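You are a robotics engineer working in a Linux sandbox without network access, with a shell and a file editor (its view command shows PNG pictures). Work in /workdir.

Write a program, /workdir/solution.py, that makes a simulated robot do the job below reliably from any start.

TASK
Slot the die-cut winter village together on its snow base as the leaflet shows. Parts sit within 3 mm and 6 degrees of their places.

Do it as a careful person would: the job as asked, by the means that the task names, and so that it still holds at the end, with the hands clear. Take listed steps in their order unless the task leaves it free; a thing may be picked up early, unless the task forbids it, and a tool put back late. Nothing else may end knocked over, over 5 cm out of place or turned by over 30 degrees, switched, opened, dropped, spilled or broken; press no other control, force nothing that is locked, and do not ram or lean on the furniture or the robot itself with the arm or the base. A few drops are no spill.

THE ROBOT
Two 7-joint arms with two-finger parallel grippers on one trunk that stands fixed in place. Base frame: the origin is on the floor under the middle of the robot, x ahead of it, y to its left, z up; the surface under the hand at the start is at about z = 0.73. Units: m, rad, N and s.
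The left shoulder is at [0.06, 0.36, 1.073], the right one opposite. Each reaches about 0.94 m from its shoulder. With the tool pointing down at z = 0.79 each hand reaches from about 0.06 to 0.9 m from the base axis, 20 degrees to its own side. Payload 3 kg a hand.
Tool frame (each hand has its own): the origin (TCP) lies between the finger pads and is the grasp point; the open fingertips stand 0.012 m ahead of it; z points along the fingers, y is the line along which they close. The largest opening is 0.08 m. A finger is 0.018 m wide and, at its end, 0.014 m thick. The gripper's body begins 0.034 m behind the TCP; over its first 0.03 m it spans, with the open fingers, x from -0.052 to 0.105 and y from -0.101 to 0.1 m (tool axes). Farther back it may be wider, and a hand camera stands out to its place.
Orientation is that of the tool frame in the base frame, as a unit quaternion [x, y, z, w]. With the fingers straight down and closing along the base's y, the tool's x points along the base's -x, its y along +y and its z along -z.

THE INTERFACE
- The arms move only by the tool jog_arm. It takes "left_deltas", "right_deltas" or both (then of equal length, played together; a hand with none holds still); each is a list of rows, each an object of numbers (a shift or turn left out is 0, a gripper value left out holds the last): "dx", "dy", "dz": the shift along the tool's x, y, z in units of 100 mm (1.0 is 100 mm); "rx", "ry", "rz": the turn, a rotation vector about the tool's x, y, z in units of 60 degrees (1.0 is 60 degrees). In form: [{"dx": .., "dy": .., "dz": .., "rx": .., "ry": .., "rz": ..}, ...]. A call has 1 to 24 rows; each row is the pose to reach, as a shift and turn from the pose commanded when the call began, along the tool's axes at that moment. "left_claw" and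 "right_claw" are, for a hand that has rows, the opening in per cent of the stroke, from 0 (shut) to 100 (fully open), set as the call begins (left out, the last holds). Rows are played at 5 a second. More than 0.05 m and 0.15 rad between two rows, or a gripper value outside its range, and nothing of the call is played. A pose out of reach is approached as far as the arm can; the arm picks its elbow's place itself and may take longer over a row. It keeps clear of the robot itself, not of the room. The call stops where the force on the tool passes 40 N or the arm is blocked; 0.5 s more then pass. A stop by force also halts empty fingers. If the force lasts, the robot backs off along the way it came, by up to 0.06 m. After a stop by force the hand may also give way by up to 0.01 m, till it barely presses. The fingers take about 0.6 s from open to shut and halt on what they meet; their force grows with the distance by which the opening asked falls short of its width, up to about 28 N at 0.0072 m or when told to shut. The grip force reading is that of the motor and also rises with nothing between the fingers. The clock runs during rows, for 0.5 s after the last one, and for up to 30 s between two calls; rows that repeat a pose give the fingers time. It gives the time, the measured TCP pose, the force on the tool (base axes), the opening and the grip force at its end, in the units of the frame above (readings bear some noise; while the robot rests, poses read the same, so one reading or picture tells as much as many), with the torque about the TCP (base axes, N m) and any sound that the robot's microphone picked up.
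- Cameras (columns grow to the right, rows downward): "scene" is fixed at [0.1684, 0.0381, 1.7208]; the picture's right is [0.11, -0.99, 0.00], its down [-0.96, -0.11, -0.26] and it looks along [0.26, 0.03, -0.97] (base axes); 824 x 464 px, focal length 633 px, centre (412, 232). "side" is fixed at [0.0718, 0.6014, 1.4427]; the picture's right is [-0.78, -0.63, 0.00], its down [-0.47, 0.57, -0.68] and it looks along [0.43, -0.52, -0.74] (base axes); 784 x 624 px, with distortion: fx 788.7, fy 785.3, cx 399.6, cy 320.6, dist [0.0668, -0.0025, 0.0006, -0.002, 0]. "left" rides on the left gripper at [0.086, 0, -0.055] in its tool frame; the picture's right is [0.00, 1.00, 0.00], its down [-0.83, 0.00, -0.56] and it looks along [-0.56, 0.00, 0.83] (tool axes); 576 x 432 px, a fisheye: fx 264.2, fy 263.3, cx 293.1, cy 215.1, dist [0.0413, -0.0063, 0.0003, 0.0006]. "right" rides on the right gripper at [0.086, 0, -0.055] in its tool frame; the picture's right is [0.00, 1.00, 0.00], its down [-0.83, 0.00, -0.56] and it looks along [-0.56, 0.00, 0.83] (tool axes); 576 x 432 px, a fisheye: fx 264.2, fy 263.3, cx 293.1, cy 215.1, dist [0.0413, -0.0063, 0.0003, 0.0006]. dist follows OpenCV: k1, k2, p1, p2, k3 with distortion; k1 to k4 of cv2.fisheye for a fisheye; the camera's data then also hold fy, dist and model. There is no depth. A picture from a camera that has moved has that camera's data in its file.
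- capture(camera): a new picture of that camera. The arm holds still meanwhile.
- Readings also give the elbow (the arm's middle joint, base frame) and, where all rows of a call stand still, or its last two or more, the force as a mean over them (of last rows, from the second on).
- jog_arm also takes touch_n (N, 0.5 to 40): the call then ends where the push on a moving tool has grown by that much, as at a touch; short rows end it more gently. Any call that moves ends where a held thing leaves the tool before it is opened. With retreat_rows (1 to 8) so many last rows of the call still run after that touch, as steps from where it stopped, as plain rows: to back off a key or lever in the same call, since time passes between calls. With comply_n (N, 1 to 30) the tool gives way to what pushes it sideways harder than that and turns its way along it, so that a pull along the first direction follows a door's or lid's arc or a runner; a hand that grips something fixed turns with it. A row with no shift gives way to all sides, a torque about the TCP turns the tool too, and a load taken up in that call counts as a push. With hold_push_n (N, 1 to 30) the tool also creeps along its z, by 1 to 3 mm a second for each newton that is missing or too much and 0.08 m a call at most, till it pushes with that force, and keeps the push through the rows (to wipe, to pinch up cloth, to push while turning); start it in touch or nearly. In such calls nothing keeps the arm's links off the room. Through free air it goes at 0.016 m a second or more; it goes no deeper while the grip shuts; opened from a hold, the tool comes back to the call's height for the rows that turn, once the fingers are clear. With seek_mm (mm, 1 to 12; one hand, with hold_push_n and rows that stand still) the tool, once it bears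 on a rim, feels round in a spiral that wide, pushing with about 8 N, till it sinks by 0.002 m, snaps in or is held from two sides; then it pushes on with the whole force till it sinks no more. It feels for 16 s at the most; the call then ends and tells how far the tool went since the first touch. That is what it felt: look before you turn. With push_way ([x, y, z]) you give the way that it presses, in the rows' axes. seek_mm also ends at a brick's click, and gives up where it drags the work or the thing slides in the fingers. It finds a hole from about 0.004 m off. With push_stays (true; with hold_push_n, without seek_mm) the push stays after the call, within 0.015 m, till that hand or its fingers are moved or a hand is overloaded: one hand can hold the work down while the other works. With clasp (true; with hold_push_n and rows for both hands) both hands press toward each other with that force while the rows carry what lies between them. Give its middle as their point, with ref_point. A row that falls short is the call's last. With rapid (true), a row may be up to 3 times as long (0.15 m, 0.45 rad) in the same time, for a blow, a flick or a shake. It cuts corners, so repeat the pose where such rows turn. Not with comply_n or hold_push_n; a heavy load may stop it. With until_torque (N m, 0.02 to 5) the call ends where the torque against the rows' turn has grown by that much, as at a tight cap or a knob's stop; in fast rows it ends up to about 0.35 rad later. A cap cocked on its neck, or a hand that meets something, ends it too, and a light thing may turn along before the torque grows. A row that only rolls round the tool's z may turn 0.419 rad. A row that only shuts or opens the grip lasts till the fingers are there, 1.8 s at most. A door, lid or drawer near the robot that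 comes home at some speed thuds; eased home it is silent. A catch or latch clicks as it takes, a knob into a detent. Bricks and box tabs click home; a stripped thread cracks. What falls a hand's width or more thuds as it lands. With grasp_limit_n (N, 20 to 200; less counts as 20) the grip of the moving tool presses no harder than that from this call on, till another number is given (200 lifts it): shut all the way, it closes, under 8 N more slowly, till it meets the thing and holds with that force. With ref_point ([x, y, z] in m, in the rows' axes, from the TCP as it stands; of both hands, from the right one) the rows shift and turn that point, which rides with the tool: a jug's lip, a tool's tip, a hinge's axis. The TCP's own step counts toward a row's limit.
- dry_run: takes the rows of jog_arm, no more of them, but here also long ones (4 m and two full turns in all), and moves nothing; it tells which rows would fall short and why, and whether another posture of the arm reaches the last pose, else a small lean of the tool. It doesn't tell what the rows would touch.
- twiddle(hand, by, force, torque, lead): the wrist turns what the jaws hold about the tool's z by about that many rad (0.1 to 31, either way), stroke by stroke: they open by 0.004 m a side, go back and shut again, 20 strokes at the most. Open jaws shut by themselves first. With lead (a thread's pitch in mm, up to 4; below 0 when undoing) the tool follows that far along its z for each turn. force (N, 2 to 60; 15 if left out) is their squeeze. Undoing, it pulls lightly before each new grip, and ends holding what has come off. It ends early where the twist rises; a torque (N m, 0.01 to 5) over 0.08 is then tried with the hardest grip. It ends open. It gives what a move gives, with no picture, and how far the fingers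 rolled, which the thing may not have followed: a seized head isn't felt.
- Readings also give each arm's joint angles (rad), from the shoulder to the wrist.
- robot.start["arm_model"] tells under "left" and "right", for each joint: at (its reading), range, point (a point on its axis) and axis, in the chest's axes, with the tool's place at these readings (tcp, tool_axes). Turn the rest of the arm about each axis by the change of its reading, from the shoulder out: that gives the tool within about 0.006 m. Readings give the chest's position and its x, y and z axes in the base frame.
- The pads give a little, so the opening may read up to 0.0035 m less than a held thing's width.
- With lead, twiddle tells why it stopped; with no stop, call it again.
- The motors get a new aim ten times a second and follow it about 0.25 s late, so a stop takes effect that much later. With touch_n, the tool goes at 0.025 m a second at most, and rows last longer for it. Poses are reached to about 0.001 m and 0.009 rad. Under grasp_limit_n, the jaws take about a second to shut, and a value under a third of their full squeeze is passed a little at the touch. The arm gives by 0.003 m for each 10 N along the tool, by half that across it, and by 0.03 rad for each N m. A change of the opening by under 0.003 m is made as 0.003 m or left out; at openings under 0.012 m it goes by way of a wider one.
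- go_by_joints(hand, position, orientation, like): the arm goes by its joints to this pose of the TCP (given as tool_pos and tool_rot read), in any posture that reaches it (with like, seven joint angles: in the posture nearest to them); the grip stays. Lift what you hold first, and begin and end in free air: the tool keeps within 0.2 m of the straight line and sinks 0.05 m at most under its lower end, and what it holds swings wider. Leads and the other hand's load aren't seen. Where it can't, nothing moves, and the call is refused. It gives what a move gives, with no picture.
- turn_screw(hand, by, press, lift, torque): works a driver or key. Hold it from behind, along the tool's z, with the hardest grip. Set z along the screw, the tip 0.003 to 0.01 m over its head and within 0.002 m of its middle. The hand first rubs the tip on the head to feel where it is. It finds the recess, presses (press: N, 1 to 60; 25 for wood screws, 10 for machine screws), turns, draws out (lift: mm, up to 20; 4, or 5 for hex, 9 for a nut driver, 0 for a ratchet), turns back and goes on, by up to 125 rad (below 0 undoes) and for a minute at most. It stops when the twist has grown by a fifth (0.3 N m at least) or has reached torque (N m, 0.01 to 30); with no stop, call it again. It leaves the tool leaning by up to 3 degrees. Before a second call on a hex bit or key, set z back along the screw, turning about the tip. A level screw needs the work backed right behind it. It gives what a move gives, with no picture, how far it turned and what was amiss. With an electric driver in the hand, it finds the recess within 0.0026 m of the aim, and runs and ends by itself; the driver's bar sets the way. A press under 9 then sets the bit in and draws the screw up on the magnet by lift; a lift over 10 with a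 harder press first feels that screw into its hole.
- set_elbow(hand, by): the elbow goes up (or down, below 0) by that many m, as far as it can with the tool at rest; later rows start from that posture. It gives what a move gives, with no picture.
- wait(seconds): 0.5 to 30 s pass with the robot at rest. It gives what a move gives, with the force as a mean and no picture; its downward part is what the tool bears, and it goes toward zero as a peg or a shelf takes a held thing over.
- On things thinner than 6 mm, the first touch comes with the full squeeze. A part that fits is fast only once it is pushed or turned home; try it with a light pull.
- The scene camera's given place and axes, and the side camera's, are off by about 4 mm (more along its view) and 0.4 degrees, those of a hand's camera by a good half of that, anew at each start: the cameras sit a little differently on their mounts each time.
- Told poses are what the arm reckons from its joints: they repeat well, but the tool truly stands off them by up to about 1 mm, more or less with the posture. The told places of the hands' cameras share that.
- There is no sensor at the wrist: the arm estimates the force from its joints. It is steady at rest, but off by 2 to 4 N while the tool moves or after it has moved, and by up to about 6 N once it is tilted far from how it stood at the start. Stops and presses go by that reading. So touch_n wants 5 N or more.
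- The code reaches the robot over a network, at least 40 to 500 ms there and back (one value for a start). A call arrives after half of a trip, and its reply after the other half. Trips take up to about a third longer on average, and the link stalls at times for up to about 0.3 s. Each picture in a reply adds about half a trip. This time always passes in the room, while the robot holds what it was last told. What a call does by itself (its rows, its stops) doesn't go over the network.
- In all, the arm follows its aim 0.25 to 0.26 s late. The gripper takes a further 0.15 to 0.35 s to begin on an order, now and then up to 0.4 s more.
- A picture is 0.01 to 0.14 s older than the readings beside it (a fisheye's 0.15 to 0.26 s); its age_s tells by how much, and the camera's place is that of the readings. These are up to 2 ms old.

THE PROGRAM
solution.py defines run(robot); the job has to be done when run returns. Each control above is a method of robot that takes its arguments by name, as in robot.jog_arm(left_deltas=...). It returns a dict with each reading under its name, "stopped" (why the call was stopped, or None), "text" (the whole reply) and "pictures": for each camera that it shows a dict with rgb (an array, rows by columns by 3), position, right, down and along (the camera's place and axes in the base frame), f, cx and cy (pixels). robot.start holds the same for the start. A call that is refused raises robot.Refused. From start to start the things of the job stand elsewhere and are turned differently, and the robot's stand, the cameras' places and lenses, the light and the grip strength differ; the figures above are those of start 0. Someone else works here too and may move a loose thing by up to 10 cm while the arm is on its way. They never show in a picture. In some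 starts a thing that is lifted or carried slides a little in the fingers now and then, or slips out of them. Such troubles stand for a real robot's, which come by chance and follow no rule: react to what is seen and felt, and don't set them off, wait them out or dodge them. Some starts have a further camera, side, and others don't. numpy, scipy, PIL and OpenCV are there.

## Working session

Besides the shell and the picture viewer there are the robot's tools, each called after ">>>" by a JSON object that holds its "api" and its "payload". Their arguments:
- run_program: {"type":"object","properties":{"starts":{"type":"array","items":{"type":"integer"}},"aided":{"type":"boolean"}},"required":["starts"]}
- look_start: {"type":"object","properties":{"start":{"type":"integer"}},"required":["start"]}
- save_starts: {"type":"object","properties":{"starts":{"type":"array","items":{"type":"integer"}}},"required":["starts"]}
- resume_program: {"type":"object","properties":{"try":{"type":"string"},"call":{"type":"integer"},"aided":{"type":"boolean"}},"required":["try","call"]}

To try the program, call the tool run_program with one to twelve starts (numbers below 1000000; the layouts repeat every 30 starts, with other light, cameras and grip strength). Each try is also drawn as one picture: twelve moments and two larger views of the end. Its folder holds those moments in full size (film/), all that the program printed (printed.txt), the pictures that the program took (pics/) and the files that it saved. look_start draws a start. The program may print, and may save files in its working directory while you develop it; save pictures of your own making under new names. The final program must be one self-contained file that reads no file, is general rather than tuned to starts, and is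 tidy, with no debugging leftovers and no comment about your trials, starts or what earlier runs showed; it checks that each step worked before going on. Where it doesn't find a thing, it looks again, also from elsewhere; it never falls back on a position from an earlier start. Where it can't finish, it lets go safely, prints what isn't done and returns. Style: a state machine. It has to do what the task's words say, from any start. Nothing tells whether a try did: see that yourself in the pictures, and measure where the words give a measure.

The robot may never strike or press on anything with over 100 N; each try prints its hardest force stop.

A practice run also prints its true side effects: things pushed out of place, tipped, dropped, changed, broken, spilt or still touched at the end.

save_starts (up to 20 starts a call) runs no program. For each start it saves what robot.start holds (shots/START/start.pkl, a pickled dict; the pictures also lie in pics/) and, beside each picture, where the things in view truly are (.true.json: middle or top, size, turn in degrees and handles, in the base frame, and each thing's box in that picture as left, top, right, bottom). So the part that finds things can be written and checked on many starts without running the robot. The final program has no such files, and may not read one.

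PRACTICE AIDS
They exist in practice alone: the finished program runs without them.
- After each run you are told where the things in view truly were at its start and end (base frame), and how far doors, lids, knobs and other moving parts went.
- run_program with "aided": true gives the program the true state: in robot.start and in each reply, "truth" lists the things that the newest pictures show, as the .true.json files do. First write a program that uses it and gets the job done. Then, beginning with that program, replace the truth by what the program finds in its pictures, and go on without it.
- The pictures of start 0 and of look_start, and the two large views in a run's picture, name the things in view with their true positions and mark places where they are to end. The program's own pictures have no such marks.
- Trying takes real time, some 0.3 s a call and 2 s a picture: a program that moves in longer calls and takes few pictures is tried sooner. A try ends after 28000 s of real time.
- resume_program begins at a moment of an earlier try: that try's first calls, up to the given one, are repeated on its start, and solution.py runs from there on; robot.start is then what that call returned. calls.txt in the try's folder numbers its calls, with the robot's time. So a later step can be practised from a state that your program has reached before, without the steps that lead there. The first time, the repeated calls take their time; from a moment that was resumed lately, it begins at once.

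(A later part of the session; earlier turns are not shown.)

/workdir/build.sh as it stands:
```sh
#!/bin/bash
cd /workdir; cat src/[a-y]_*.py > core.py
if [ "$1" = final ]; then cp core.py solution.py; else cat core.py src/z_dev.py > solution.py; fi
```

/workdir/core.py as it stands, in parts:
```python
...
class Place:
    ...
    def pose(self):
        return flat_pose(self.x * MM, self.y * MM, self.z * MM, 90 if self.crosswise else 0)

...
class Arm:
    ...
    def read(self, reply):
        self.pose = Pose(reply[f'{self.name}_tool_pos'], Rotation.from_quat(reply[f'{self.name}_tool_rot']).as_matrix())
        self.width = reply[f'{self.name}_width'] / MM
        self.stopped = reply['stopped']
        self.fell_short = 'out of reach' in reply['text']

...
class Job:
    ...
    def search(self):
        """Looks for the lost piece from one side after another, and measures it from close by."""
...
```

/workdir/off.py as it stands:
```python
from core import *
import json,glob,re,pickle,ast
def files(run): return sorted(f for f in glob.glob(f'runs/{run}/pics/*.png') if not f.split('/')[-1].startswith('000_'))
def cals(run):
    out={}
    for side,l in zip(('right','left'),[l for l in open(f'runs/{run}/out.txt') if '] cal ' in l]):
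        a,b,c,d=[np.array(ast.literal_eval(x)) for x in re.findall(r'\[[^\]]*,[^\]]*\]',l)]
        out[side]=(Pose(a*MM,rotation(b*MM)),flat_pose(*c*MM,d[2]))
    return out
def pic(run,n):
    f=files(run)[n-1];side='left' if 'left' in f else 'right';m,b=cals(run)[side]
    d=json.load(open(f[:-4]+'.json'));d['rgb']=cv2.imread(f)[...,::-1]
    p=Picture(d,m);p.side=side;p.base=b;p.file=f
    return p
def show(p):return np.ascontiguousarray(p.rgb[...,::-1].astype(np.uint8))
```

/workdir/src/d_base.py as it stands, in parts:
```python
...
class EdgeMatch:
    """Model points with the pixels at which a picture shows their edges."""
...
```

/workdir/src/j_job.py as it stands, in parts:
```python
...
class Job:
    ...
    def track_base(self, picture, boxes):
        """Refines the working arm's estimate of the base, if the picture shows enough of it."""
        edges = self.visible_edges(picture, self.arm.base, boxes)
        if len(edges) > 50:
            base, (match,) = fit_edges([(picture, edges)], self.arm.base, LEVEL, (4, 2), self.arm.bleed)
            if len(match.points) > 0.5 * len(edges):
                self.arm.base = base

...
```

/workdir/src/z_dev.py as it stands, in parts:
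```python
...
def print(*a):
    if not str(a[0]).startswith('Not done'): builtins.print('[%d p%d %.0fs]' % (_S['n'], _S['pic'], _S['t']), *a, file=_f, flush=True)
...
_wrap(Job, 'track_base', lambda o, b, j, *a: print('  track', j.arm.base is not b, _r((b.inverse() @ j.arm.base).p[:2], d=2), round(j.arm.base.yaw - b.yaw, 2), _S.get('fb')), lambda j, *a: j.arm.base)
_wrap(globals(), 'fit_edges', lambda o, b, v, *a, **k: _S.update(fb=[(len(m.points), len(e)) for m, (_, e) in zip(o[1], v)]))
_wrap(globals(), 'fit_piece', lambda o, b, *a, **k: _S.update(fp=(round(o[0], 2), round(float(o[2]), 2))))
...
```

```bash
cd /workdir && cat src/c_picture.py src/d_base.py src/f_roofs.py src/g_fallen.py; sed -n 118,140p src/h_arm.py
```

```text
# ---------------------------------------------------------------- pictures

def opponent(rgb):
    """Brightness and two colour axes in which a colour cast or a shadow is only an offset."""
    r, g, b = np.moveaxis(np.log(np.asarray(rgb, np.float32) + 25), -1, 0)
    return np.stack([(r + g + b) / 3, r - g, b - (r + g) / 2], -1)


class Picture:
    """A camera picture with its lens model and its place in the robot's frame."""

    def __init__(self, data, mount=Pose()):
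        axes = np.array([data['right'], data['down'], data['along']], float).T
        u, _, vt = np.linalg.svd(axes)
        self.told = Pose(data['position'], u @ vt)
        self.pose = self.told @ mount
        self.focal = np.array([data['f'], data.get('fy', data['f'])])
        self.centre = np.array([data['cx'], data['cy']])
        self.dist = np.array(data.get('dist', np.zeros(5)), float)
        self.fisheye = data.get('model') == 'fisheye'
        self.rgb = np.asarray(data['rgb'], np.float32)
        self.colour = opponent(self.rgb)
        self.smooth = cv2.GaussianBlur(self.colour, (0, 0), 1.2)

    def project(self, points, pose=None):
        pose = pose or self.pose
        x, y, z = np.moveaxis((np.asarray(points) - pose.p) @ pose.R, -1, 0)
        k = self.dist
        if self.fisheye:
            r = np.hypot(x, y) + 1e-9
            t = np.minimum(np.arctan2(r, z), 1.5)
            t2 = t * t
            gain = t * (1 + t2 * (k[0] + t2 * (k[1] + t2 * (k[2] + t2 * k[3])))) / r
            a, b = x * gain, y * gain
        else:
            x, y = x / np.maximum(z, 1e-3), y / np.maximum(z, 1e-3)
            r2 = np.minimum(x * x + y * y, 1.5)
            gain = 1 + r2 * (k[0] + r2 * (k[1] + r2 * k[4]))
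            a = x * gain + 2 * k[2] * x * y + k[3] * (r2 + 2 * x * x)
            b = y * gain + 2 * k[3] * x * y + k[2] * (r2 + 2 * y * y)
        return np.stack([a, b], -1) * self.focal + self.centre

    def shows(self, uv):
        """Whether pixels lie inside the frame and the lens's image circle."""
        rows, columns = self.rgb.shape[:2]
        inside = (uv[..., 0] > 2) & (uv[..., 0] < columns - 3) & (uv[..., 1] > 2) & (uv[..., 1] < rows - 3)
        if self.fisheye:
            inside &= np.linalg.norm((uv - self.centre) / self.focal, axis=-1) < 1.08
        return inside

    @staticmethod
    def sample(image, uv):
        """Bilinear values of an image at any array of pixels."""
        flat = np.asarray(uv, np.float32).reshape(-1, 2)
        count = len(flat)
        padded = np.zeros((-(-count // 512) * 512, 2), np.float32)
        padded[:count] = flat
        values = cv2.remap(image, padded.reshape(-1, 512, 2), None, cv2.INTER_LINEAR, borderMode=cv2.BORDER_REPLICATE)
        return values.reshape(len(padded), -1)[:count].reshape(uv.shape[:-1] + image.shape[2:])

    def plan_view(self, origin, xs, ys, blur=0.0):
        """The colours on a level grid about a pose, as an array [x, y, channel], and where they are seen."""
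        uv = self.project(origin(grid(xs, ys, [0.0]))).reshape(len(xs), len(ys), 2)
        image = cv2.GaussianBlur(self.colour, (0, 0), blur) if blur else self.colour
        return self.sample(image, uv), self.shows(uv)


# ---------------------------------------------------------------- finding the base

def search_base(picture, height):
    """The best match of the base's print anywhere in front of the robot: (score, pose)."""
    step = 2 * MM
    drawing = np.full((75, 150, 3), MAT, np.float32)
    drawing[5:70, 5:145] = SNOW
    for (x, y), colour in zip(COTTAGES.values(), (RED, BLUE)):
        i, j = round(37.5 + x / 2), round(75 + y / 2)
        drawing[i - 9:i + 9, j - 9:j + 9] = colour
    template = cv2.GaussianBlur(opponent(drawing), (0, 0), 1)
    xs, ys = np.arange(-0.36, 0.36, step), np.arange(-0.5, 0.5, step)
    best = (-1.0, None)
    for yaw in range(-20, 21, 4):
        origin = flat_pose(0.55, 0, height, yaw)
        view, seen = picture.plan_view(origin, xs, ys)
        if seen.sum() < template.size / 3:
            continue
        view[~seen] = view[seen].mean(0)
        view += np.random.default_rng(0).normal(0, 0.01, view.shape).astype(np.float32)
        _, score, _, (j, i) = cv2.minMaxLoc(cv2.matchTemplate(view, template, cv2.TM_CCOEFF_NORMED))
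        if score > best[0]:
            best = (score, origin @ Pose([xs[i] + 37 * step, ys[j] + 74.5 * step, 0]))
    return best


def base_edges(filled=()):
    """The edges of the base, its squares and its open slots, as `match_edges` takes them."""
    boxes = [(p.x + at, p.y, tab + 0.4, SLOT, 1, 2) if p.crosswise else (p.x, p.y + at, SLOT, tab + 0.4, 1, 2)
             for p in PLACES if p not in filled for at, tab in p.kind.tabs]
    boxes += [(x, y, SQUARE, SQUARE, 1, 2) for x, y in COTTAGES.values()]
    boxes += [(0, 0, *BASE_SIZE, -1, 24)]
    edges = []
    for x, y, depth, width, sign, corner in boxes:
        for normal, reach, length in (((1, 0), depth, width), ((-1, 0), depth, width),
                                      ((0, 1), width, depth), ((0, -1), width, depth)):
            normal = np.array([*normal, 0.0])
            edges += edge([x, y, 0] + normal * reach / 2, np.cross(UP, normal) * length / 2, normal * sign, corner)
    return np.array(edges)


def edge(middle, half, white, corner, pitch=2.2):
    """Samples of a straight edge short of its corners: each a point, the edge's way and the way to its white side."""
    length = np.linalg.norm(half)
    reach = max(length - corner, 0)
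    return [np.array([middle + half / length * along, half / length, unit(white)]) * MM
            for along in np.linspace(-reach, reach, int(2 * reach / pitch) + 1)]


@dataclass
class EdgeMatch:
    """Model points with the pixels at which a picture shows their edges."""
    points: np.ndarray
    pixels: np.ndarray
    normals: np.ndarray

    def errors(self, picture, pose, camera=None):
        return ((picture.project(pose(self.points), camera) - self.pixels) * self.normals).sum(1)


def match_edges(picture, pose, edges, reach):
    """Finds the strongest rise in whiteness within `reach` pixels of each sample of an edge."""
    points, ways, whites = edges.transpose(1, 0, 2)
    uv = picture.project(pose(points))
    along = picture.project(pose(points + ways)) - uv
    across = np.stack([along[:, 1], -along[:, 0]], 1) / (np.linalg.norm(along, axis=1, keepdims=True) + 1e-9)
    per_mm = ((picture.project(pose(points + whites)) - uv) * across).sum(1)
    across *= np.sign(per_mm)[:, None]
    steps = np.arange(-reach - 2, reach + 2.01, 0.25)
    white = picture.rgb.min(2)
    profile = picture.sample(white, uv[:, None] + across[:, None] * steps[:, None])
    rise = gaussian_filter1d(profile, 2.5, axis=1, order=1) * 4
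    k = rise[:, 8:-8].argmax(1) + 8
    before, peak, after = (rise[np.arange(len(k)), k + d] for d in (-1, 0, 1))
    offset = steps[k] + 0.125 * (before - after) / np.minimum(before - 2 * peak + after, -1e-6)
    good = ((peak > 0.06 * profile.max(1) + 1) & (peak >= before) & (peak >= after)
            & (np.abs(per_mm) > 0.4) & picture.shows(uv))
    return EdgeMatch(points[good], (uv + across * offset[:, None])[good], across[good])


def fit_edges(views, pose, free, reaches, bleed=None):
    """Fits a thing to pairs of a picture and the edges in its view: (pose, the edges found in each picture).

    `bleed` is how many pixels an edge appears off toward its white side; it is fitted too where it isn't given.
    """
    for reach in reaches:
        matches = [match_edges(picture, pose, edges, reach) for picture, edges in views]

        def errors(x):
            moved = pose.changed(free, x[1:], 100)
            offset = x[0] if bleed is None else bleed
            return [match.errors(picture, moved) + offset for (picture, _), match in zip(views, matches)]

        fit = least_squares(lambda x: np.concatenate([*errors(x), x[:1], x[1:] * 0.02]), np.zeros(len(free) + 1),
                            loss='cauchy', f_scale=reach / 6)
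        inliers = [np.abs(error) < 0.7 for error in errors(fit.x)]
        pose = pose.changed(free, fit.x[1:], 100)
    return pose, [EdgeMatch(m.points[keep], m.pixels[keep], m.normals[keep]) for m, keep in zip(matches, inliers)]


def calibrate(views, base, top):
    """The camera's offset from its told place, the base and the edges' bleed, from views at several turns of the hand.

    Turning the hand shows all but the camera's height, which follows from the base's felt height `top`.
    """
    def unpack(x):
        return Pose(x[3:6] * MM, rotation(x[:3] * MM)), base @ Pose(x[9:12] * MM, rotation(x[6:9] * MM))

    def errors(x):
        mount, pose = unpack(x)
        misfit = [match.errors(picture, pose, picture.told @ mount) + x[12] for picture, match in views]
        return np.concatenate(misfit + [x[:6] * 0.02, [(pose.p[2] - top) / MM * 3] * 10])

    start = least_squares(errors, np.zeros(13))
    fit = least_squares(errors, start.x, loss='cauchy', f_scale=0.4)
    return (*unpack(fit.x), fit.x[12])


def roof_scores(picture, pose):
    """How a roof at `pose` compares with a picture: the match of its outline and of its chimney, and its tint."""
    def corners(half_x, half_y, *heights):
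        return [(x, y, z) for x in (-half_x, half_x) for y in (-half_y, half_y) for z in heights]

    panels = [[(x, y, z) for x, z in ((span, 1), (0, RIDGE)) for y in (-ROOF.half, ROOF.half)]
              for span in (-ROOF_SPAN, ROOF_SPAN)]
    chimney = corners(BOARD / 2 - 0.2, CHIMNEY - 0.2, RIDGE, ROOF.height)
    shapes = [picture.project(pose(np.array(shape) * MM)) for shape in (*panels, chimney)]
    low = np.maximum(np.floor(np.concatenate(shapes).min(0)) - 6, 0).astype(int)
    high = np.minimum(np.ceil(np.concatenate(shapes).max(0)) + 6, picture.rgb.shape[1::-1]).astype(int)
    if (high - low).min() < 16 or not picture.shows(shapes[2]).all():
        return 0.0, 0.0, 1.0

    def cover(*outlines, fine=4):
        mask = np.zeros(((high - low) * fine)[::-1], np.uint8)
        for outline in outlines:
            pixels = np.round(((outline - low + 0.5) * fine - 0.5) * 16).astype(np.int32)
            cv2.fillConvexPoly(mask, cv2.convexHull(pixels), 255, shift=4)
        return cv2.resize(mask, tuple(map(int, high - low)), interpolation=cv2.INTER_AREA) / np.float32(255)

    def blurred(image, width):
        return cv2.GaussianBlur(image, (0, 0), width)

    roof, brick = cover(*shapes), cover(shapes[2])
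    drawing = MAT + roof[..., None] * np.subtract(WHITE, MAT) + brick[..., None] * np.subtract(BRICK, WHITE)
    drawn = blurred(opponent(blurred(drawing, 0.9)), 1.2)
    seen = picture.smooth[low[1]:high[1], low[0]:high[0]]
    shown = picture.shows(np.stack(np.meshgrid(np.arange(low[0], high[0]), np.arange(low[1], high[1])), -1))
    around, inside = np.minimum(blurred(roof, 2.5) * 8, 1), blurred(roof, 1) ** 4
    beside = np.minimum(blurred(brick, 4) * 30, 1) * inside
    supports = (np.stack([around, 6 * inside, 3 * inside], -1), beside[..., None] * (0.1, 6, 2))
    outline, hue = (float((standardised(drawn, weights) * standardised(seen, weights)).sum())
                    for weights in (support * shown[..., None] for support in supports))
    tint = math.sqrt((inside * ((seen - drawn)[..., 1:] ** 2).sum(2)).sum() / (inside.sum() + 1e-9))
    return outline, hue, tint


def roof_edges(picture, pose, panels):
    """The chimney's outline as a picture shows it and, if wanted, the rim of the roof's panels."""
    middle = UP * (RIDGE + ROOF.height) / 2
    halves = np.diag([BOARD / 2, CHIMNEY, (ROOF.height - RIDGE) / 2])
    eye = pose.inverse()(picture.pose.p) / MM - middle
    edges = []
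    for k, one, other in itertools.product(range(3), (-1, 1), (-1, 1)):
        a, b = halves[k - 1] * one, halves[k - 2] * other
        if ((eye - a) @ a > 0) != ((eye - b) @ b > 0):
            edges += edge(middle + a + b, halves[k], unit(a) + unit(b), 1, pitch=0.8)
    for x in (-ROOF_SPAN, ROOF_SPAN) if panels else ():
        eave, slope, ridge = np.array([x, 0, 1]), np.array([-x, 0, RIDGE - 1]), np.array([0, ROOF.half, 0])
        edges += edge(eave, ridge, slope, 2)
        edges += edge(eave + slope / 2 + ridge, slope / 2, -ridge, 2) + edge(eave + slope / 2 - ridge, slope / 2, ridge, 2)
    return np.array(edges)


def fit_roof(pictures, pose, seated=False):
    """Aligns a roof with pictures: (score, pose). On the white base only its chimney stands out."""
    for reaches in ((6, 4), (3, 2)):
        views = [(picture, roof_edges(picture, pose, not seated)) for picture in pictures]
        pose, _ = fit_edges(views, pose, LEVEL if seated else ANY, reaches)
    outline, hue, tint = roof_scores(pictures[-1], pose)
    return (hue if seated else (outline + hue) / 2) - tint, pose


def search_roofs(picture, base, near=None):
    """Roofs that stand on the mat or tilt over its edge, found by their chimneys: a list of (score, kind, pose)."""
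    step, middle = 1.5 * MM, (RIDGE + ROOF.height) / 2 * MM
    level = base.raised(middle - MAT_DROP * MM)
    xs, ys = np.arange(-0.42, 0.11, step), np.arange(-0.55, 0.55, step)
    view, seen = picture.plan_view(level, xs, ys)
    view = cv2.GaussianBlur(view, (0, 0), 1.5) - cv2.GaussianBlur(view, (0, 0), 6)
    reddish = np.minimum(view[..., 1] * 1.5, -view[..., 0]) * seen
    peaks = np.argwhere((reddish > 0.06) & (reddish == maximum_filter(reddish, 15)))
    spots = [level([xs[i], ys[j], 0]) for i, j in sorted(peaks, key=lambda peak: -reddish[tuple(peak)])]
    spots = [spot for spot in spots if not on_base(base.inverse()(spot))
             and (near is None or np.linalg.norm((spot - near)[:2]) < 0.04)]
    tilts = [(np.eye(3), 0), (turn('y', -14), 7), (turn('x', -14), 7), (turn('x', 14), 7)]
    found = []
    for spot in spots[:20]:
        ray = (spot - picture.pose.p) / (picture.pose.p[2] - spot[2])
        guesses = []
        for tilt, sunk in tilts:
            poses = [Pose(spot + ray * sunk * MM, base.R @ tilt @ turn('z', yaw)) @ Pose(-UP * middle)
                     for yaw in range(0, 180, 15)]
            guesses.append(max(((sum(roof_scores(picture, pose)[:2]), pose) for pose in poses), key=first))
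            if guesses[0][0] < 0.7:
                break
        fits = [fit_roof([picture], pose) for score, pose in sorted(guesses, key=first)[-2:] if score > 0.9]
        fits = [(score, ROOF, pose) for score, pose in fits if -0.035 < pose.p[2] - base.p[2] < 0.003]
        found += sorted(fits, key=first)[-1:]
    return found



# ---------------------------------------------------------------- finding a piece that has fallen

ATTITUDES = [turn('z', heading) @ turn('y', tilt - 90) @ turn('x', spin)
             for tilt, count in ((0, 1), (30, 6), (55, 12), (75, 18), (90, 18))
             for heading in np.arange(count) * 360 / count for spin in range(0, 360, 15)]


@lru_cache(maxsize=None)
def cloud(kind, step=2):
    """Points all over a piece, with its tabs, in millimetres."""
    if kind is ROOF:
        panels = grid(np.arange(-ROOF_SPAN, ROOF_SPAN + 1, step), np.arange(-kind.half, kind.half + 1, step), [0.0])
        panels[:, 2] = RIDGE * (1 - np.abs(panels[:, 0]) / ROOF_SPAN)
        return np.concatenate([panels, grid([0], np.arange(-CHIMNEY, CHIMNEY + 1, step), np.arange(RIDGE, 43, step))])
    points = []
    for shape in (kind.outline, *[box(length / 2, -TAB_DEPTH, 0, at) for at, length in kind.tabs]):
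        shape = np.array(shape, np.float32)
        points += [(0, *point) for a, b in zip(shape, np.roll(shape, 1, 0))
                   for point in np.linspace(a, b, int(np.linalg.norm(b - a) / step) + 2)]
        points += [point for point in grid([0], np.arange(-76, 77, step), np.arange(-8, 93, step))
                   if cv2.pointPolygonTest(shape, tuple(map(float, point[1:])), False) > 0]
    return np.array(points)


def scan_attitudes(picture, boxes, kind, ground, reach):
    """Tries a piece in every attitude all round a level pose: the best scores on a grid, and a pose for each."""
    step = 4 if kind is BACKDROP else 2
    us, hs, colours, weights = template(kind, step)
    used = weights[..., 1] > 0
    points, weights = grid([0], us, hs)[used.ravel()] * MM, weights[used]
    values = np.hstack([standardised(colours[used], weights) * np.sqrt(weights), weights])
    rim, cells = round(1.3 * max(kind.half, kind.height / 2 + 5) / step), round(reach / step)
    axis = np.arange(-rim - cells, rim + cells + 1) * step * MM
    view, seen = picture.plan_view(ground, axis, axis, blur=0.4 * step)
    seen &= ~hidden(ground(grid(axis, axis, [0])), picture.pose.p, boxes).reshape(seen.shape)
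    view[~seen] = np.median(view, (0, 1))
    squares, channels = view * view, cv2.split(view)
    eye = ground.inverse()(picture.pose.p)
    poses, scores = [], []
    for attitude in ATTITUDES:
        if attitude[:, 0] @ unit(eye) < 0.25:
            continue
        lift = -((cloud(kind, 6) * MM - kind.middle) @ attitude[2]).min()
        pose = Pose(eye * lift / eye[2] - attitude @ kind.middle, attitude)
        rays = pose(points) - eye
        at = np.round((eye - rays * eye[2] / rays[:, 2:])[:, :2] / (step * MM)).astype(int).clip(-rim, rim) + rim
        kernel = np.zeros((2 * rim + 1, 2 * rim + 1, 6), np.float32)
        np.add.at(kernel, tuple(at.T), values)
        spread = cv2.matchTemplate(squares, kernel[..., 3:], cv2.TM_CCORR)
        for k, channel in enumerate(channels):
            spread -= cv2.matchTemplate(channel, kernel[..., 3 + k], cv2.TM_CCORR) ** 2 / weights[:, k].sum()
        scores.append(cv2.matchTemplate(view, kernel[..., :3], cv2.TM_CCORR)
                      / np.sqrt(np.maximum(spread, 0) + 0.004 * weights.sum()))
        poses.append(pose)
    return np.array(scores), lambda k, i, j: ground @ poses[k].shifted([axis[rim + i], axis[rim + j], 0])


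def match_fallen(picture, boxes, kind, ground, middle, reach):
    """The best attitudes for a board that a picture shows within `reach` millimetres of a point: (score, pose) each."""
    eye = picture.pose.p
    spot = Pose(eye + (middle - eye) * (eye[2] - ground.p[2]) / (eye[2] - middle[2]), ground.R)
    scores, pose_at = scan_attitudes(picture, boxes, kind, spot, reach)
    found = []
    for k in np.argsort(-scores.max((1, 2)))[:5]:
        pose = pose_at(k, *np.unravel_index(scores[k].argmax(), scores[k].shape))
        score, pose, share = fit_piece([(picture, boxes)], kind, pose, ANY)
        if share > 0.4 and -0.035 < pose(cloud(kind, 6) * MM)[:, 2].min() - ground.p[2] < 0.07:
            found.append((score, pose))
    return sorted(found, key=first, reverse=True)


def search_fallen(picture, boxes, kind, ground):
    """Where a board may lie, lean or stand near a level pose: a list of (score, pose)."""
    scores, pose_at = scan_attitudes(picture, boxes, kind, ground, 130)
    best = scores.max(0)
    peaks = np.argwhere((best > 0.35) & (best == maximum_filter(best, 15)))
    middles = [pose_at(scores[:, i, j].argmax(), i, j)(kind.middle)
               for i, j in sorted(peaks, key=lambda peak: -best[tuple(peak)])[:4]]
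    return [match for middle in middles for match in match_fallen(picture, boxes, kind, ground, middle, 10)]


def fit_fallen(views, kind, ground, guess):
    """Fits a fallen board to several views at once, since one view leaves its distance and its tilt in doubt."""
    starts, across, eyes = [guess], [], []
    for picture, boxes in views:
        matches = [pose for score, pose in match_fallen(picture, boxes, kind, ground, guess(kind.middle), 20) if score > 0.7]
        starts += matches
        if matches:
            ray = unit(matches[0](kind.middle) - picture.pose.p)
            across.append(np.eye(3) - np.outer(ray, ray))
            eyes.append(across[-1] @ picture.pose.p)
    if len(eyes) > 1:
        middle = np.linalg.solve(sum(across), sum(eyes))
        starts += [Pose(middle - pose.R @ kind.middle, pose.R) for pose in starts]
    return max((fit_piece(views, kind, pose, ANY)[:2] for pose in starts), key=first)


def at_rest(kind, pose):
    """The pose with its x axis leaving the upper face, and quite level if the board all but lies flat."""
    if pose.R[2, 0] < 0:
        pose = pose @ HALF_TURN
    if angle(pose.R[:, 0], UP) < 3:
        turned = rotation(np.cross(pose.R[:, 0], UP)) @ pose.R
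        pose = Pose(pose(kind.middle) - turned @ kind.middle, turned)
    return pose

    def move(self, *goals, pace=0.03, opening=None):
        """Goes in straight lines through free air."""
        poses = [self.reachable(pose) for pose in self.path(goals, pace)]
        self.play(poses + poses[-1:], opening)
        if self.stopped or np.linalg.norm(self.pose.p - poses[-1].p) > 6 * MM:
            raise Trouble(self.stopped or f'the {self.name} hand fell short of its goal')

    def feel(self, *goals, pace=2 * MM):
        """Creeps along straight lines; returns whether the tool met something on the way."""
        self.play(self.path(goals, pace), touch_n=TOUCH)
        return bool(self.stopped)

    def wiggle(self, middle):
        """Circles in a small spiral round a pose."""
        turns = zip(np.linspace(0.6, 1.8, 16) * MM, np.arange(16) * math.pi / 4)
        self.play([middle.shifted([r * math.cos(t), r * math.sin(t), 0]) for r, t in turns] + [middle])

    def grip(self, opening):
        self.play([self.aim] * 5, opening)

    def rise_to(self, z):
        if self.aim.p[2] < z:
```

```bash
cd /workdir && ls runs/021_start44/pics | sed -n 150,165p; python - <<'E'
from off import *
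p=pic('021_start44',74);cv2.imwrite('/tmp/a.png',cv2.resize(show(p),None,fx=1.6,fy=1.6))
E
```

```text
474_right.png
476_right.json
476_right.png
478_right.json
478_right.png
480_right.json
480_right.png
490_right.json
490_right.png
496_right.json
496_right.png
499_right.json
499_right.png
501_right.json
501_right.png
503_right.json
```

View /tmp/a.png

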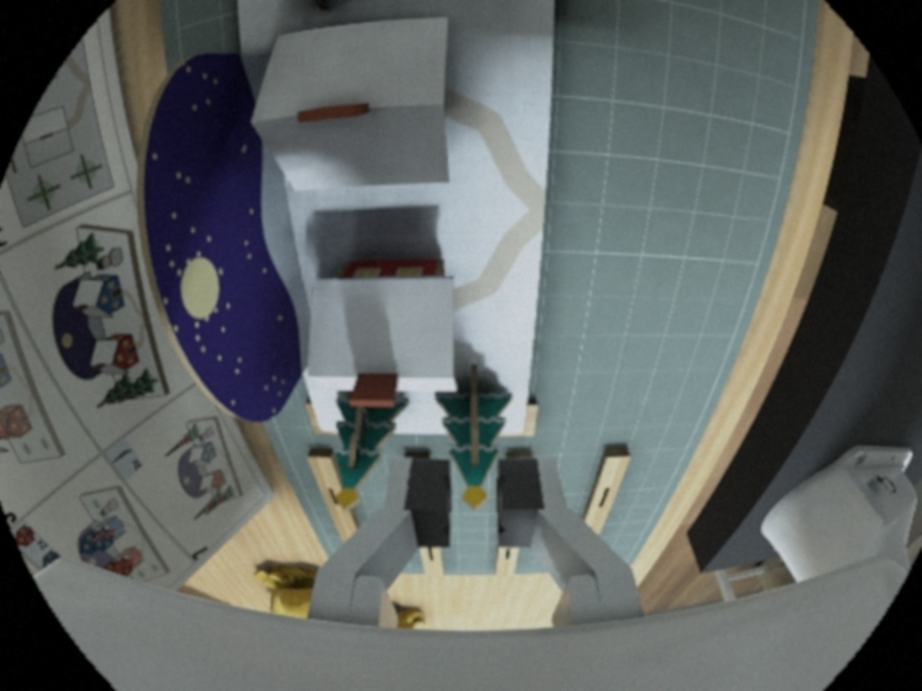

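```bash
cd /workdir && python - <<'E'
import re,glob,collections,numpy as np
D=collections.defaultdict(list)
for f in glob.glob('runs/021_*/out.txt')+glob.glob('runs/016_*/out.txt'):
    L=open(f).read().split('\n');cur=None;first=True
    for i,l in enumerate(L):
        if 'ADJUST backdrop' in l or 'is not there' in l: break
        m=re.search(r'locate (.*?\)) ',l)
        if m:cur=m.group(1)
        m=re.search(r'track (\w+) \[(.*?), (.*?)\] (\S+) \[\((\d+), (\d+)',l)
        if m:
            ins=re.search(r'inspect (.*?\)) ',L[i+1])
            key=('I '+ins.group(1)) if ins else 'P '+cur
            D[key].append([float(m.group(k)) for k in (2,3,4,5,6)])
for k,v in D.items():
    v=np.array(v);print(k.ljust(40),len(v),np.abs(v[:,:3]).max(0),v[:,3:].min(0))
E
```

```text
P backdrop at (53, 0)                    13 [0.31 0.32 0.19] [534. 534.]
I backdrop at (53, 0)                    24 [ 0.92 27.78  0.27] [84. 90.]
P snowman at (-38, -106)                 12 [0.74 0.66 0.11] [159. 159.]
I snowman at (-38, -106)                 12 [0.55 0.52 0.19] [419. 473.]
P red side at (4, 70.5)                  12 [0.5  0.49 0.22] [361. 445.]
I red side at (4, 70.5)                  12 [0.73 0.62 0.15] [413. 436.]
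P red side at (4, 25.5)                  12 [1.59 1.17 0.25] [441. 458.]
I red side at (4, 25.5)                  12 [0.78 1.15 0.1 ] [419. 468.]
P blue side at (4, -70.5)                12 [0.93 1.32 0.08] [288. 293.]
I blue side at (4, -70.5)                12 [0.86 2.07 0.1 ] [228. 279.]
P blue side at (4, -25.5)                12 [1.21 1.12 0.09] [316. 344.]
I blue side at (4, -25.5)                12 [1.09 0.73 0.1 ] [415. 426.]
P red gable at (26.5, 48)                12 [0.75 0.73 0.24] [197. 204.]
I red gable at (26.5, 48)                12 [0.9  0.81 0.22] [283. 289.]
P blue gable at (26.5, -48)              12 [1.   1.68 0.32] [170. 187.]
I blue gable at (26.5, -48)              12 [0.66 1.13 0.28] [250. 250.]
P red gable at (-18.5, 48)               12 [0.44 1.23 0.11] [225. 225.]
I red gable at (-18.5, 48)               12 [0.46 0.83 0.12] [166. 170.]
P blue gable at (-18.5, -48)             12 [0.88 0.56 0.2 ] [187. 187.]
I blue gable at (-18.5, -48)             12 [0.6  0.77 0.11] [124. 124.]
P roof at (4, 48)                        14 [0.79 0.72 0.25] [188. 223.]
I roof at (4, 48)                        24 [0.58 0.65 0.1 ] [129. 129.]
P roof at (4, -48)                       12 [0.81 0.58 0.15] [183. 183.]
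I roof at (4, -48)                       23 [1.15 1.51 0.1 ] [141. 141.]
P forked fir half at (26, 112)           12 [1.09 0.67 0.15] [133. 133.]
I forked fir half at (26, 112)           12 [0.75 0.63 0.15] [160. 160.]
P forked fir half at (26, -112)          12 [1.05 0.98 0.31] [95. 95.]
I forked fir half at (26, -112)          12 [0.9  0.9  0.24] [144. 144.]
P forked fir half at (-34, 108)          12 [1.2  1.26 0.14] [80. 80.]
I forked fir half at (-34, 108)          12 [1.9  1.05 0.1 ] [62. 64.]
P starred fir half at (26, 112)          12 [1.38 1.02 0.6 ] [155. 155.]
I starred fir half at (26, 112)          12 [1.49 0.48 0.59] [83. 83.]
P starred fir half at (26, -112)         12 [3.82 2.   0.47] [151. 152.]
I starred fir half at (26, -112)         12 [1.85 1.02 0.47] [78. 78.]
P starred fir half at (-34, 108)         12 [2.05 0.85 0.12] [153. 155.]
I starred fir half at (-34, 108)         11 [0.5  1.04 0.13] [131. 132.]
```

```bash
cd /workdir && python - <<'E'
import re
p='src/d_base.py';s=open(p).read()
s=s.replace('''    """Model points with the pixels at which a picture shows their edges."""
    points: np.ndarray
''','''    """Samples of edges with the pixels at which a picture shows them."""
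    edges: np.ndarray
''')
s=s.replace("pose(self.points), camera)","pose(self.edges[:, 0]), camera)")
s=s.replace("return EdgeMatch(points[good],","return EdgeMatch(edges[good],")
s=s.replace("EdgeMatch(m.points[keep]","EdgeMatch(m.edges[keep]")
open(p,'w').write(s)
p='src/j_job.py';s=open(p).read()
s=s.replace('''        """Refines the working arm's estimate of the base, if the picture shows enough of it."""''','''        """Refines the working arm's estimate of the base, if the picture shows enough edges that run each way."""''')
s=s.replace('''            if len(match.points) > 0.5 * len(edges):
                self.arm.base = base''','''            each_way = np.count_nonzero(match.edges[:, 1, :2], axis=0)
            if each_way.sum() > 0.5 * len(edges) and each_way.min() > 14:
                self.arm.base = base''')
s=s.replace("match.points","match.edges")
open(p,'w').write(s)
p='src/z_dev.py';s=open(p).read()
s=s.replace("[(len(m.points), len(e)) for m","[(len(m.edges), len(e), *np.count_nonzero(m.edges[:, 1, :2], axis=0).tolist()) for m")
open(p,'w').write(s)
E
./build.sh; grep -n 'track True \[-\?3\.8' runs/0{16,21}*/out.txt; grep -n "points" src/d_base.py
```

```text
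runs/016_start36/out.txt:110:[388 p67 672s]   track True [3.82, 2.0] -0.47 [(151, 154)]
64:    points, ways, whites = edges.transpose(1, 0, 2)
65:    uv = picture.project(pose(points))
66:    along = picture.project(pose(points + ways)) - uv
68:    per_mm = ((picture.project(pose(points + whites)) - uv) * across).sum(1)
```

```bash
cd /workdir && cat lg.py; python lg.py 021_start44 584 594 right | cut -c1-260;  tail -12 runs/021_start44/out.txt | cut -c1-200; python lg.py 021_start2 588 600 | cut -c1-260; tail -22 runs/021_start2/out.txt | cut -c1-200
```

```text
"""python lg.py run from to : the calls' readings"""
import sys,pickle,numpy as np
L=pickle.load(open(f'runs/{sys.argv[1]}/log.pkl','rb'));a,b=map(int,sys.argv[2:4]);h=sys.argv[4] if len(sys.argv)>4 else None
for n,name,kw,o in L:
    if a<=n<=b and name!='capture':
        for s in ([h] if h else ['left','right']):
            print(n,name[:4],s[0],{k[-8:]:(round(v,1) if isinstance(v,float) else v) for k,v in kw.items() if k not in('position','orientation','like','hand')},round(o['t'],1),o[s+'_tool_pos'],'F',o[s+'_wrist_force'],'w',o[s+'_width'],(o['stopped'] or '')[:70])
584 jog_ r {'touch_n': 8.0} 1241.1 [0.3959, -0.03, 1.0348] F [-0.1, -0.5, -0.7] w 0.0208 
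585 jog_ r {'ght_claw': 0.0} 1243.4 [0.3959, -0.03, 1.0346] F [-0.4, -0.8, -0.9] w 0.0031 
586 jog_ r {'eft_claw': 36.2} 1245.3 [0.3958, -0.03, 1.0346] F [-0.3, -0.4, -0.9] w 0.0031 
587 jog_ r {} 1247.3 [0.3958, -0.0299, 1.0346] F [-0.4, -0.2, -0.8] w 0.0031 
588 jog_ r {} 1249.0 [0.3959, -0.0299, 1.0346] F [-0.7, -0.4, -1.0] w 0.0031 
589 go_b r {} 1251.9 [0.3959, -0.03, 1.0346] F [0.6, -0.9, -0.3] w 0.0031 
590 go_b r {} 1254.6 [0.5388, 0.0218, 0.9883] F [-0.7, -0.2, 0.0] w 0.0031 
591 jog_ r {} 1256.1 [0.5385, 0.0214, 0.9452] F [-0.4, -0.4, -1.2] w 0.0031 
592 jog_ r {} 1258.2 [0.5434, 0.0248, 0.8829] F [2.7, 2.1, 24.0] w 0.0031 
593 jog_ r {} 1260.1 [0.5382, 0.0209, 0.9884] F [-1.3, 0.3, -0.4] w 0.0031 
594 go_b r {} 1261.9 [0.3751, 0.0213, 0.9882] F [-1.0, 0.4, -1.2] w 0.0031 
[640 p100 1381s] CHECK: the backdrop at (53, 0) is not there
[647 p101 1393s]   fallen [(0.7, [0.44, 0.08, 0.82]), (0.58, [0.43, 0.08, 0.72]), (0.56, [0.57, 0.06, 0.78])]
[653 p104 1414s]   measure 0.04 [431.8, 136.6, 801.8] n [-0.81, -0.51, 0.28] up [-0.51, 0.85, 0.09]
[657 p105 1430s]   fallen [(0.92, [0.56, -0.0, 0.76]), (0.58, [0.55, 0.11, 0.77]), (0.57, [0.56, 0.01, 0.81])]
[663 p108 1451s]   measure 0.85 [557.0, -7.2, 807.0] n [0.87, 0.47, 0.16] up [-0.09, -0.18, 0.98]
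[663 p108 1451s] PLAN backdrop at (53, 0) left span 3.0 hold [0.0, 0.0, 86.0] [0.0, -0.0, -1.0] lean 12 gap CARRY
[668 p108 1477s]   feel True rest [-0.9, -3.7, 22.4] F [0.0, -1.0, 1.7] w 18.5
[668 p108 1477s] PICK_UP: the fingers met something on their way to the piece
[675 p109 1488s]   fallen [(0.8, [0.57, 0.01, 0.81]), (0.72, [0.43, 0.09, 0.76]), (0.67, [0.43, 0.11, 0.76])]
[681 p112 1507s]   measure 0.91 [573.5, -0.0, 780.8] n [0.59, 0.37, 0.72] up [-0.34, -0.7, 0.63]
[681 p112 1507s] PICK_UP: the fingers cannot get at the fallen backdrop
[685 p112 1538s] cpu 286
588 jog_ l {'eft_claw': 0.0} 1164.1 [0.4555, -0.0669, 0.7597] F [-0.4, 0.5, 1.2] w 0.019 
588 jog_ r {'eft_claw': 0.0} 1164.1 [0.5703, -0.4852, 1.1226] F [0.5, -2.1, 0.2] w 0.0205 
589 jog_ l {} 1165.4 [0.4554, -0.0669, 0.7712] F [0.3, 1.7, 0.2] w 0.019 
589 jog_ r {} 1165.4 [0.5703, -0.4853, 1.1226] F [0.6, -2.1, 0.3] w 0.0205 
590 jog_ l {} 1167.8 [0.4554, -0.0675, 0.9883] F [-0.2, 1.9, 0.9] w 0.019 
590 jog_ r {} 1167.8 [0.5703, -0.4851, 1.1226] F [0.2, -2.1, 0.4] w 0.0205 
591 go_b l {} 1172.2 [0.4751, 0.1476, 0.9883] F [0.1, 1.1, 0.6] w 0.019 
591 go_b r {} 1172.2 [0.5703, -0.4852, 1.1226] F [0.0, -2.3, -0.3] w 0.0205 
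592 go_b l {} 1175.7 [0.4752, 0.147, 0.9881] F [0.6, 0.5, 2.6] w 0.019 stopped (right hand): the arm was blocked (forearm on something outsid
592 go_b r {} 1175.7 [0.4867, -0.3545, 0.9967] F [0.3, -1.8, -0.2] w 0.0205 stopped (right hand): the arm was blocked (forearm on something outsid
593 go_b l {} 1178.1 [0.475, -0.0654, 0.9882] F [-0.7, 1.4, 0.5] w 0.019 
593 go_b r {} 1178.1 [0.4867, -0.3548, 0.9968] F [0.2, -1.9, -0.6] w 0.0205 
594 jog_ l {} 1179.7 [0.4748, -0.0648, 0.878] F [0.3, -0.4, -0.3] w 0.019 
594 jog_ r {} 1179.7 [0.4867, -0.3548, 0.9968] F [0.0, -1.9, -0.6] w 0.0205 
595 jog_ l {'touch_n': 8.0} 1185.0 [0.4752, -0.0653, 0.7824] F [0.1, 1.1, 0.5] w 0.019 
595 jog_ r {'touch_n': 8.0} 1185.0 [0.4867, -0.3547, 0.9968] F [0.1, -1.7, -0.6] w 0.0205 
596 jog_ l {'touch_n': 8.0} 1186.9 [0.4753, -0.0669, 0.7684] F [0.0, -1.5, 5.1] w 0.019 stopped in row 6 (left hand): the force on the tool changed by as much
596 jog_ r {'touch_n': 8.0} 1186.9 [0.4867, -0.3547, 0.9969] F [0.2, -1.5, -0.3] w 0.0205 stopped in row 6 (left hand): the force on the tool changed by as much
597 jog_ l {} 1187.9 [0.4753, -0.0663, 0.7693] F [0.2, -1.2, 5.0] w 0.019 
597 jog_ r {} 1187.9 [0.4867, -0.3547, 0.9968] F [0.1, -1.6, -0.5] w 0.0205 
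598 jog_ l {'eft_claw': 30.0} 1190.2 [0.4752, -0.0662, 0.7693] F [0.2, 2.0, 0.9] w 0.0239 
598 jog_ r {'eft_claw': 30.0} 1190.2 [0.4867, -0.3547, 0.9968] F [0.2, -1.7, -0.5] w 0.0205 
599 jog_ l {'eft_claw': 46.2} 1192.0 [0.4752, -0.0663, 0.7693] F [0.3, 1.9, 0.8] w 0.0369 
599 jog_ r {'eft_claw': 46.2} 1192.0 [0.4867, -0.3547, 0.9968] F [0.2, -1.6, -0.5] w 0.0205 
600 jog_ l {} 1193.5 [0.4752, -0.0648, 0.7891] F [0.4, 0.2, 0.7] w 0.0369 
600 jog_ r {} 1193.5 [0.4868, -0.3547, 0.9968] F [0.3, -1.5, -0.5] w 0.0205 
[593 p97 1178s] ELBOW -483.1 [0.4867, -0.3548, 0.9968] [0.956, -0.56, -1.126, 2.621, 0.079, 0.74, -3.079]
[594 p97 1180s] ELBOW -483.2 [0.4867, -0.3548, 0.9968] [0.956, -0.56, -1.126, 2.621, 0.079, 0.74, -3.079]
[595 p97 1185s] ELBOW -483.2 [0.4867, -0.3547, 0.9968] [0.956, -0.56, -1.126, 2.621, 0.079, 0.74, -3.077]
[596 p97 1187s] ELBOW -483.2 [0.4867, -0.3547, 0.9969] [0.956, -0.56, -1.126, 2.621, 0.079, 0.74, -3.077]
[596 p97 1187s]   feel True rest [0.3, -1.9, 10.2] F [0.0, -1.5, 5.1] w 19.0
[597 p97 1188s] ELBOW -483.2 [0.4867, -0.3547, 0.9968] [0.956, -0.56, -1.126, 2.621, 0.079, 0.74, -3.077]
[598 p97 1190s] ELBOW -483.2 [0.4867, -0.3547, 0.9968] [0.956, -0.56, -1.126, 2.621, 0.079, 0.74, -3.077]
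[599 p97 1192s] ELBOW -483.2 [0.4867, -0.3547, 0.9968] [0.956, -0.56, -1.126, 2.621, 0.079, 0.74, -3.077]
[600 p97 1194s] ELBOW -483.2 [0.4868, -0.3547, 0.9968] [0.956, -0.56, -1.126, 2.621, 0.079, 0.74, -3.077]
[600 p97 1194s] PUT_DOWN backdrop at (53, 0)
[601 p97 1196s] ELBOW -483.2 [0.4867, -0.3547, 0.9968] [0.956, -0.56, -1.126, 2.621, 0.079, 0.74, -3.077]
[602 p97 1198s] ELBOW -483.2 [0.4869, -0.3544, 0.9968] [0.958, -0.56, -1.126, 2.621, 0.079, 0.74, -3.077]
[605 p98 1203s]   fallen [(0.96, [0.52, -0.08, 0.76]), (0.72, [0.33, -0.11, 0.84]), (0.63, [0.5, -0.06, 0.84])]
[611 p101 1222s]   measure 0.96 [517.6, -125.6, 759.1] n [-0.14, 0.0, 0.99] up [-0.03, -1.0, -0.0]
[611 p101 1222s] PICK_UP: the fingers cannot get at the fallen backdrop
[617 p102 1251s]   fallen [(0.96, [0.52, -0.08, 0.76]), (0.88, [0.51, -0.09, 0.79]), (0.54, [0.52, -0.08, 0.82])]
[623 p105 1269s]   measure 0.96 [517.8, -125.7, 759.2] n [-0.14, 0.0, 0.99] up [-0.03, -1.0, -0.0]
[623 p105 1269s] PICK_UP: the fingers cannot get at the fallen backdrop
[629 p106 1299s]   fallen [(0.96, [0.52, -0.08, 0.76]), (0.88, [0.51, -0.09, 0.79]), (0.65, [0.51, -0.06, 0.83])]
[635 p109 1316s]   measure 0.96 [517.7, -125.4, 759.4] n [-0.14, 0.0, 0.99] up [-0.03, -1.0, 0.0]
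[635 p109 1316s] PICK_UP: the fingers cannot get at the fallen backdrop
[639 p109 1344s] cpu 306
```

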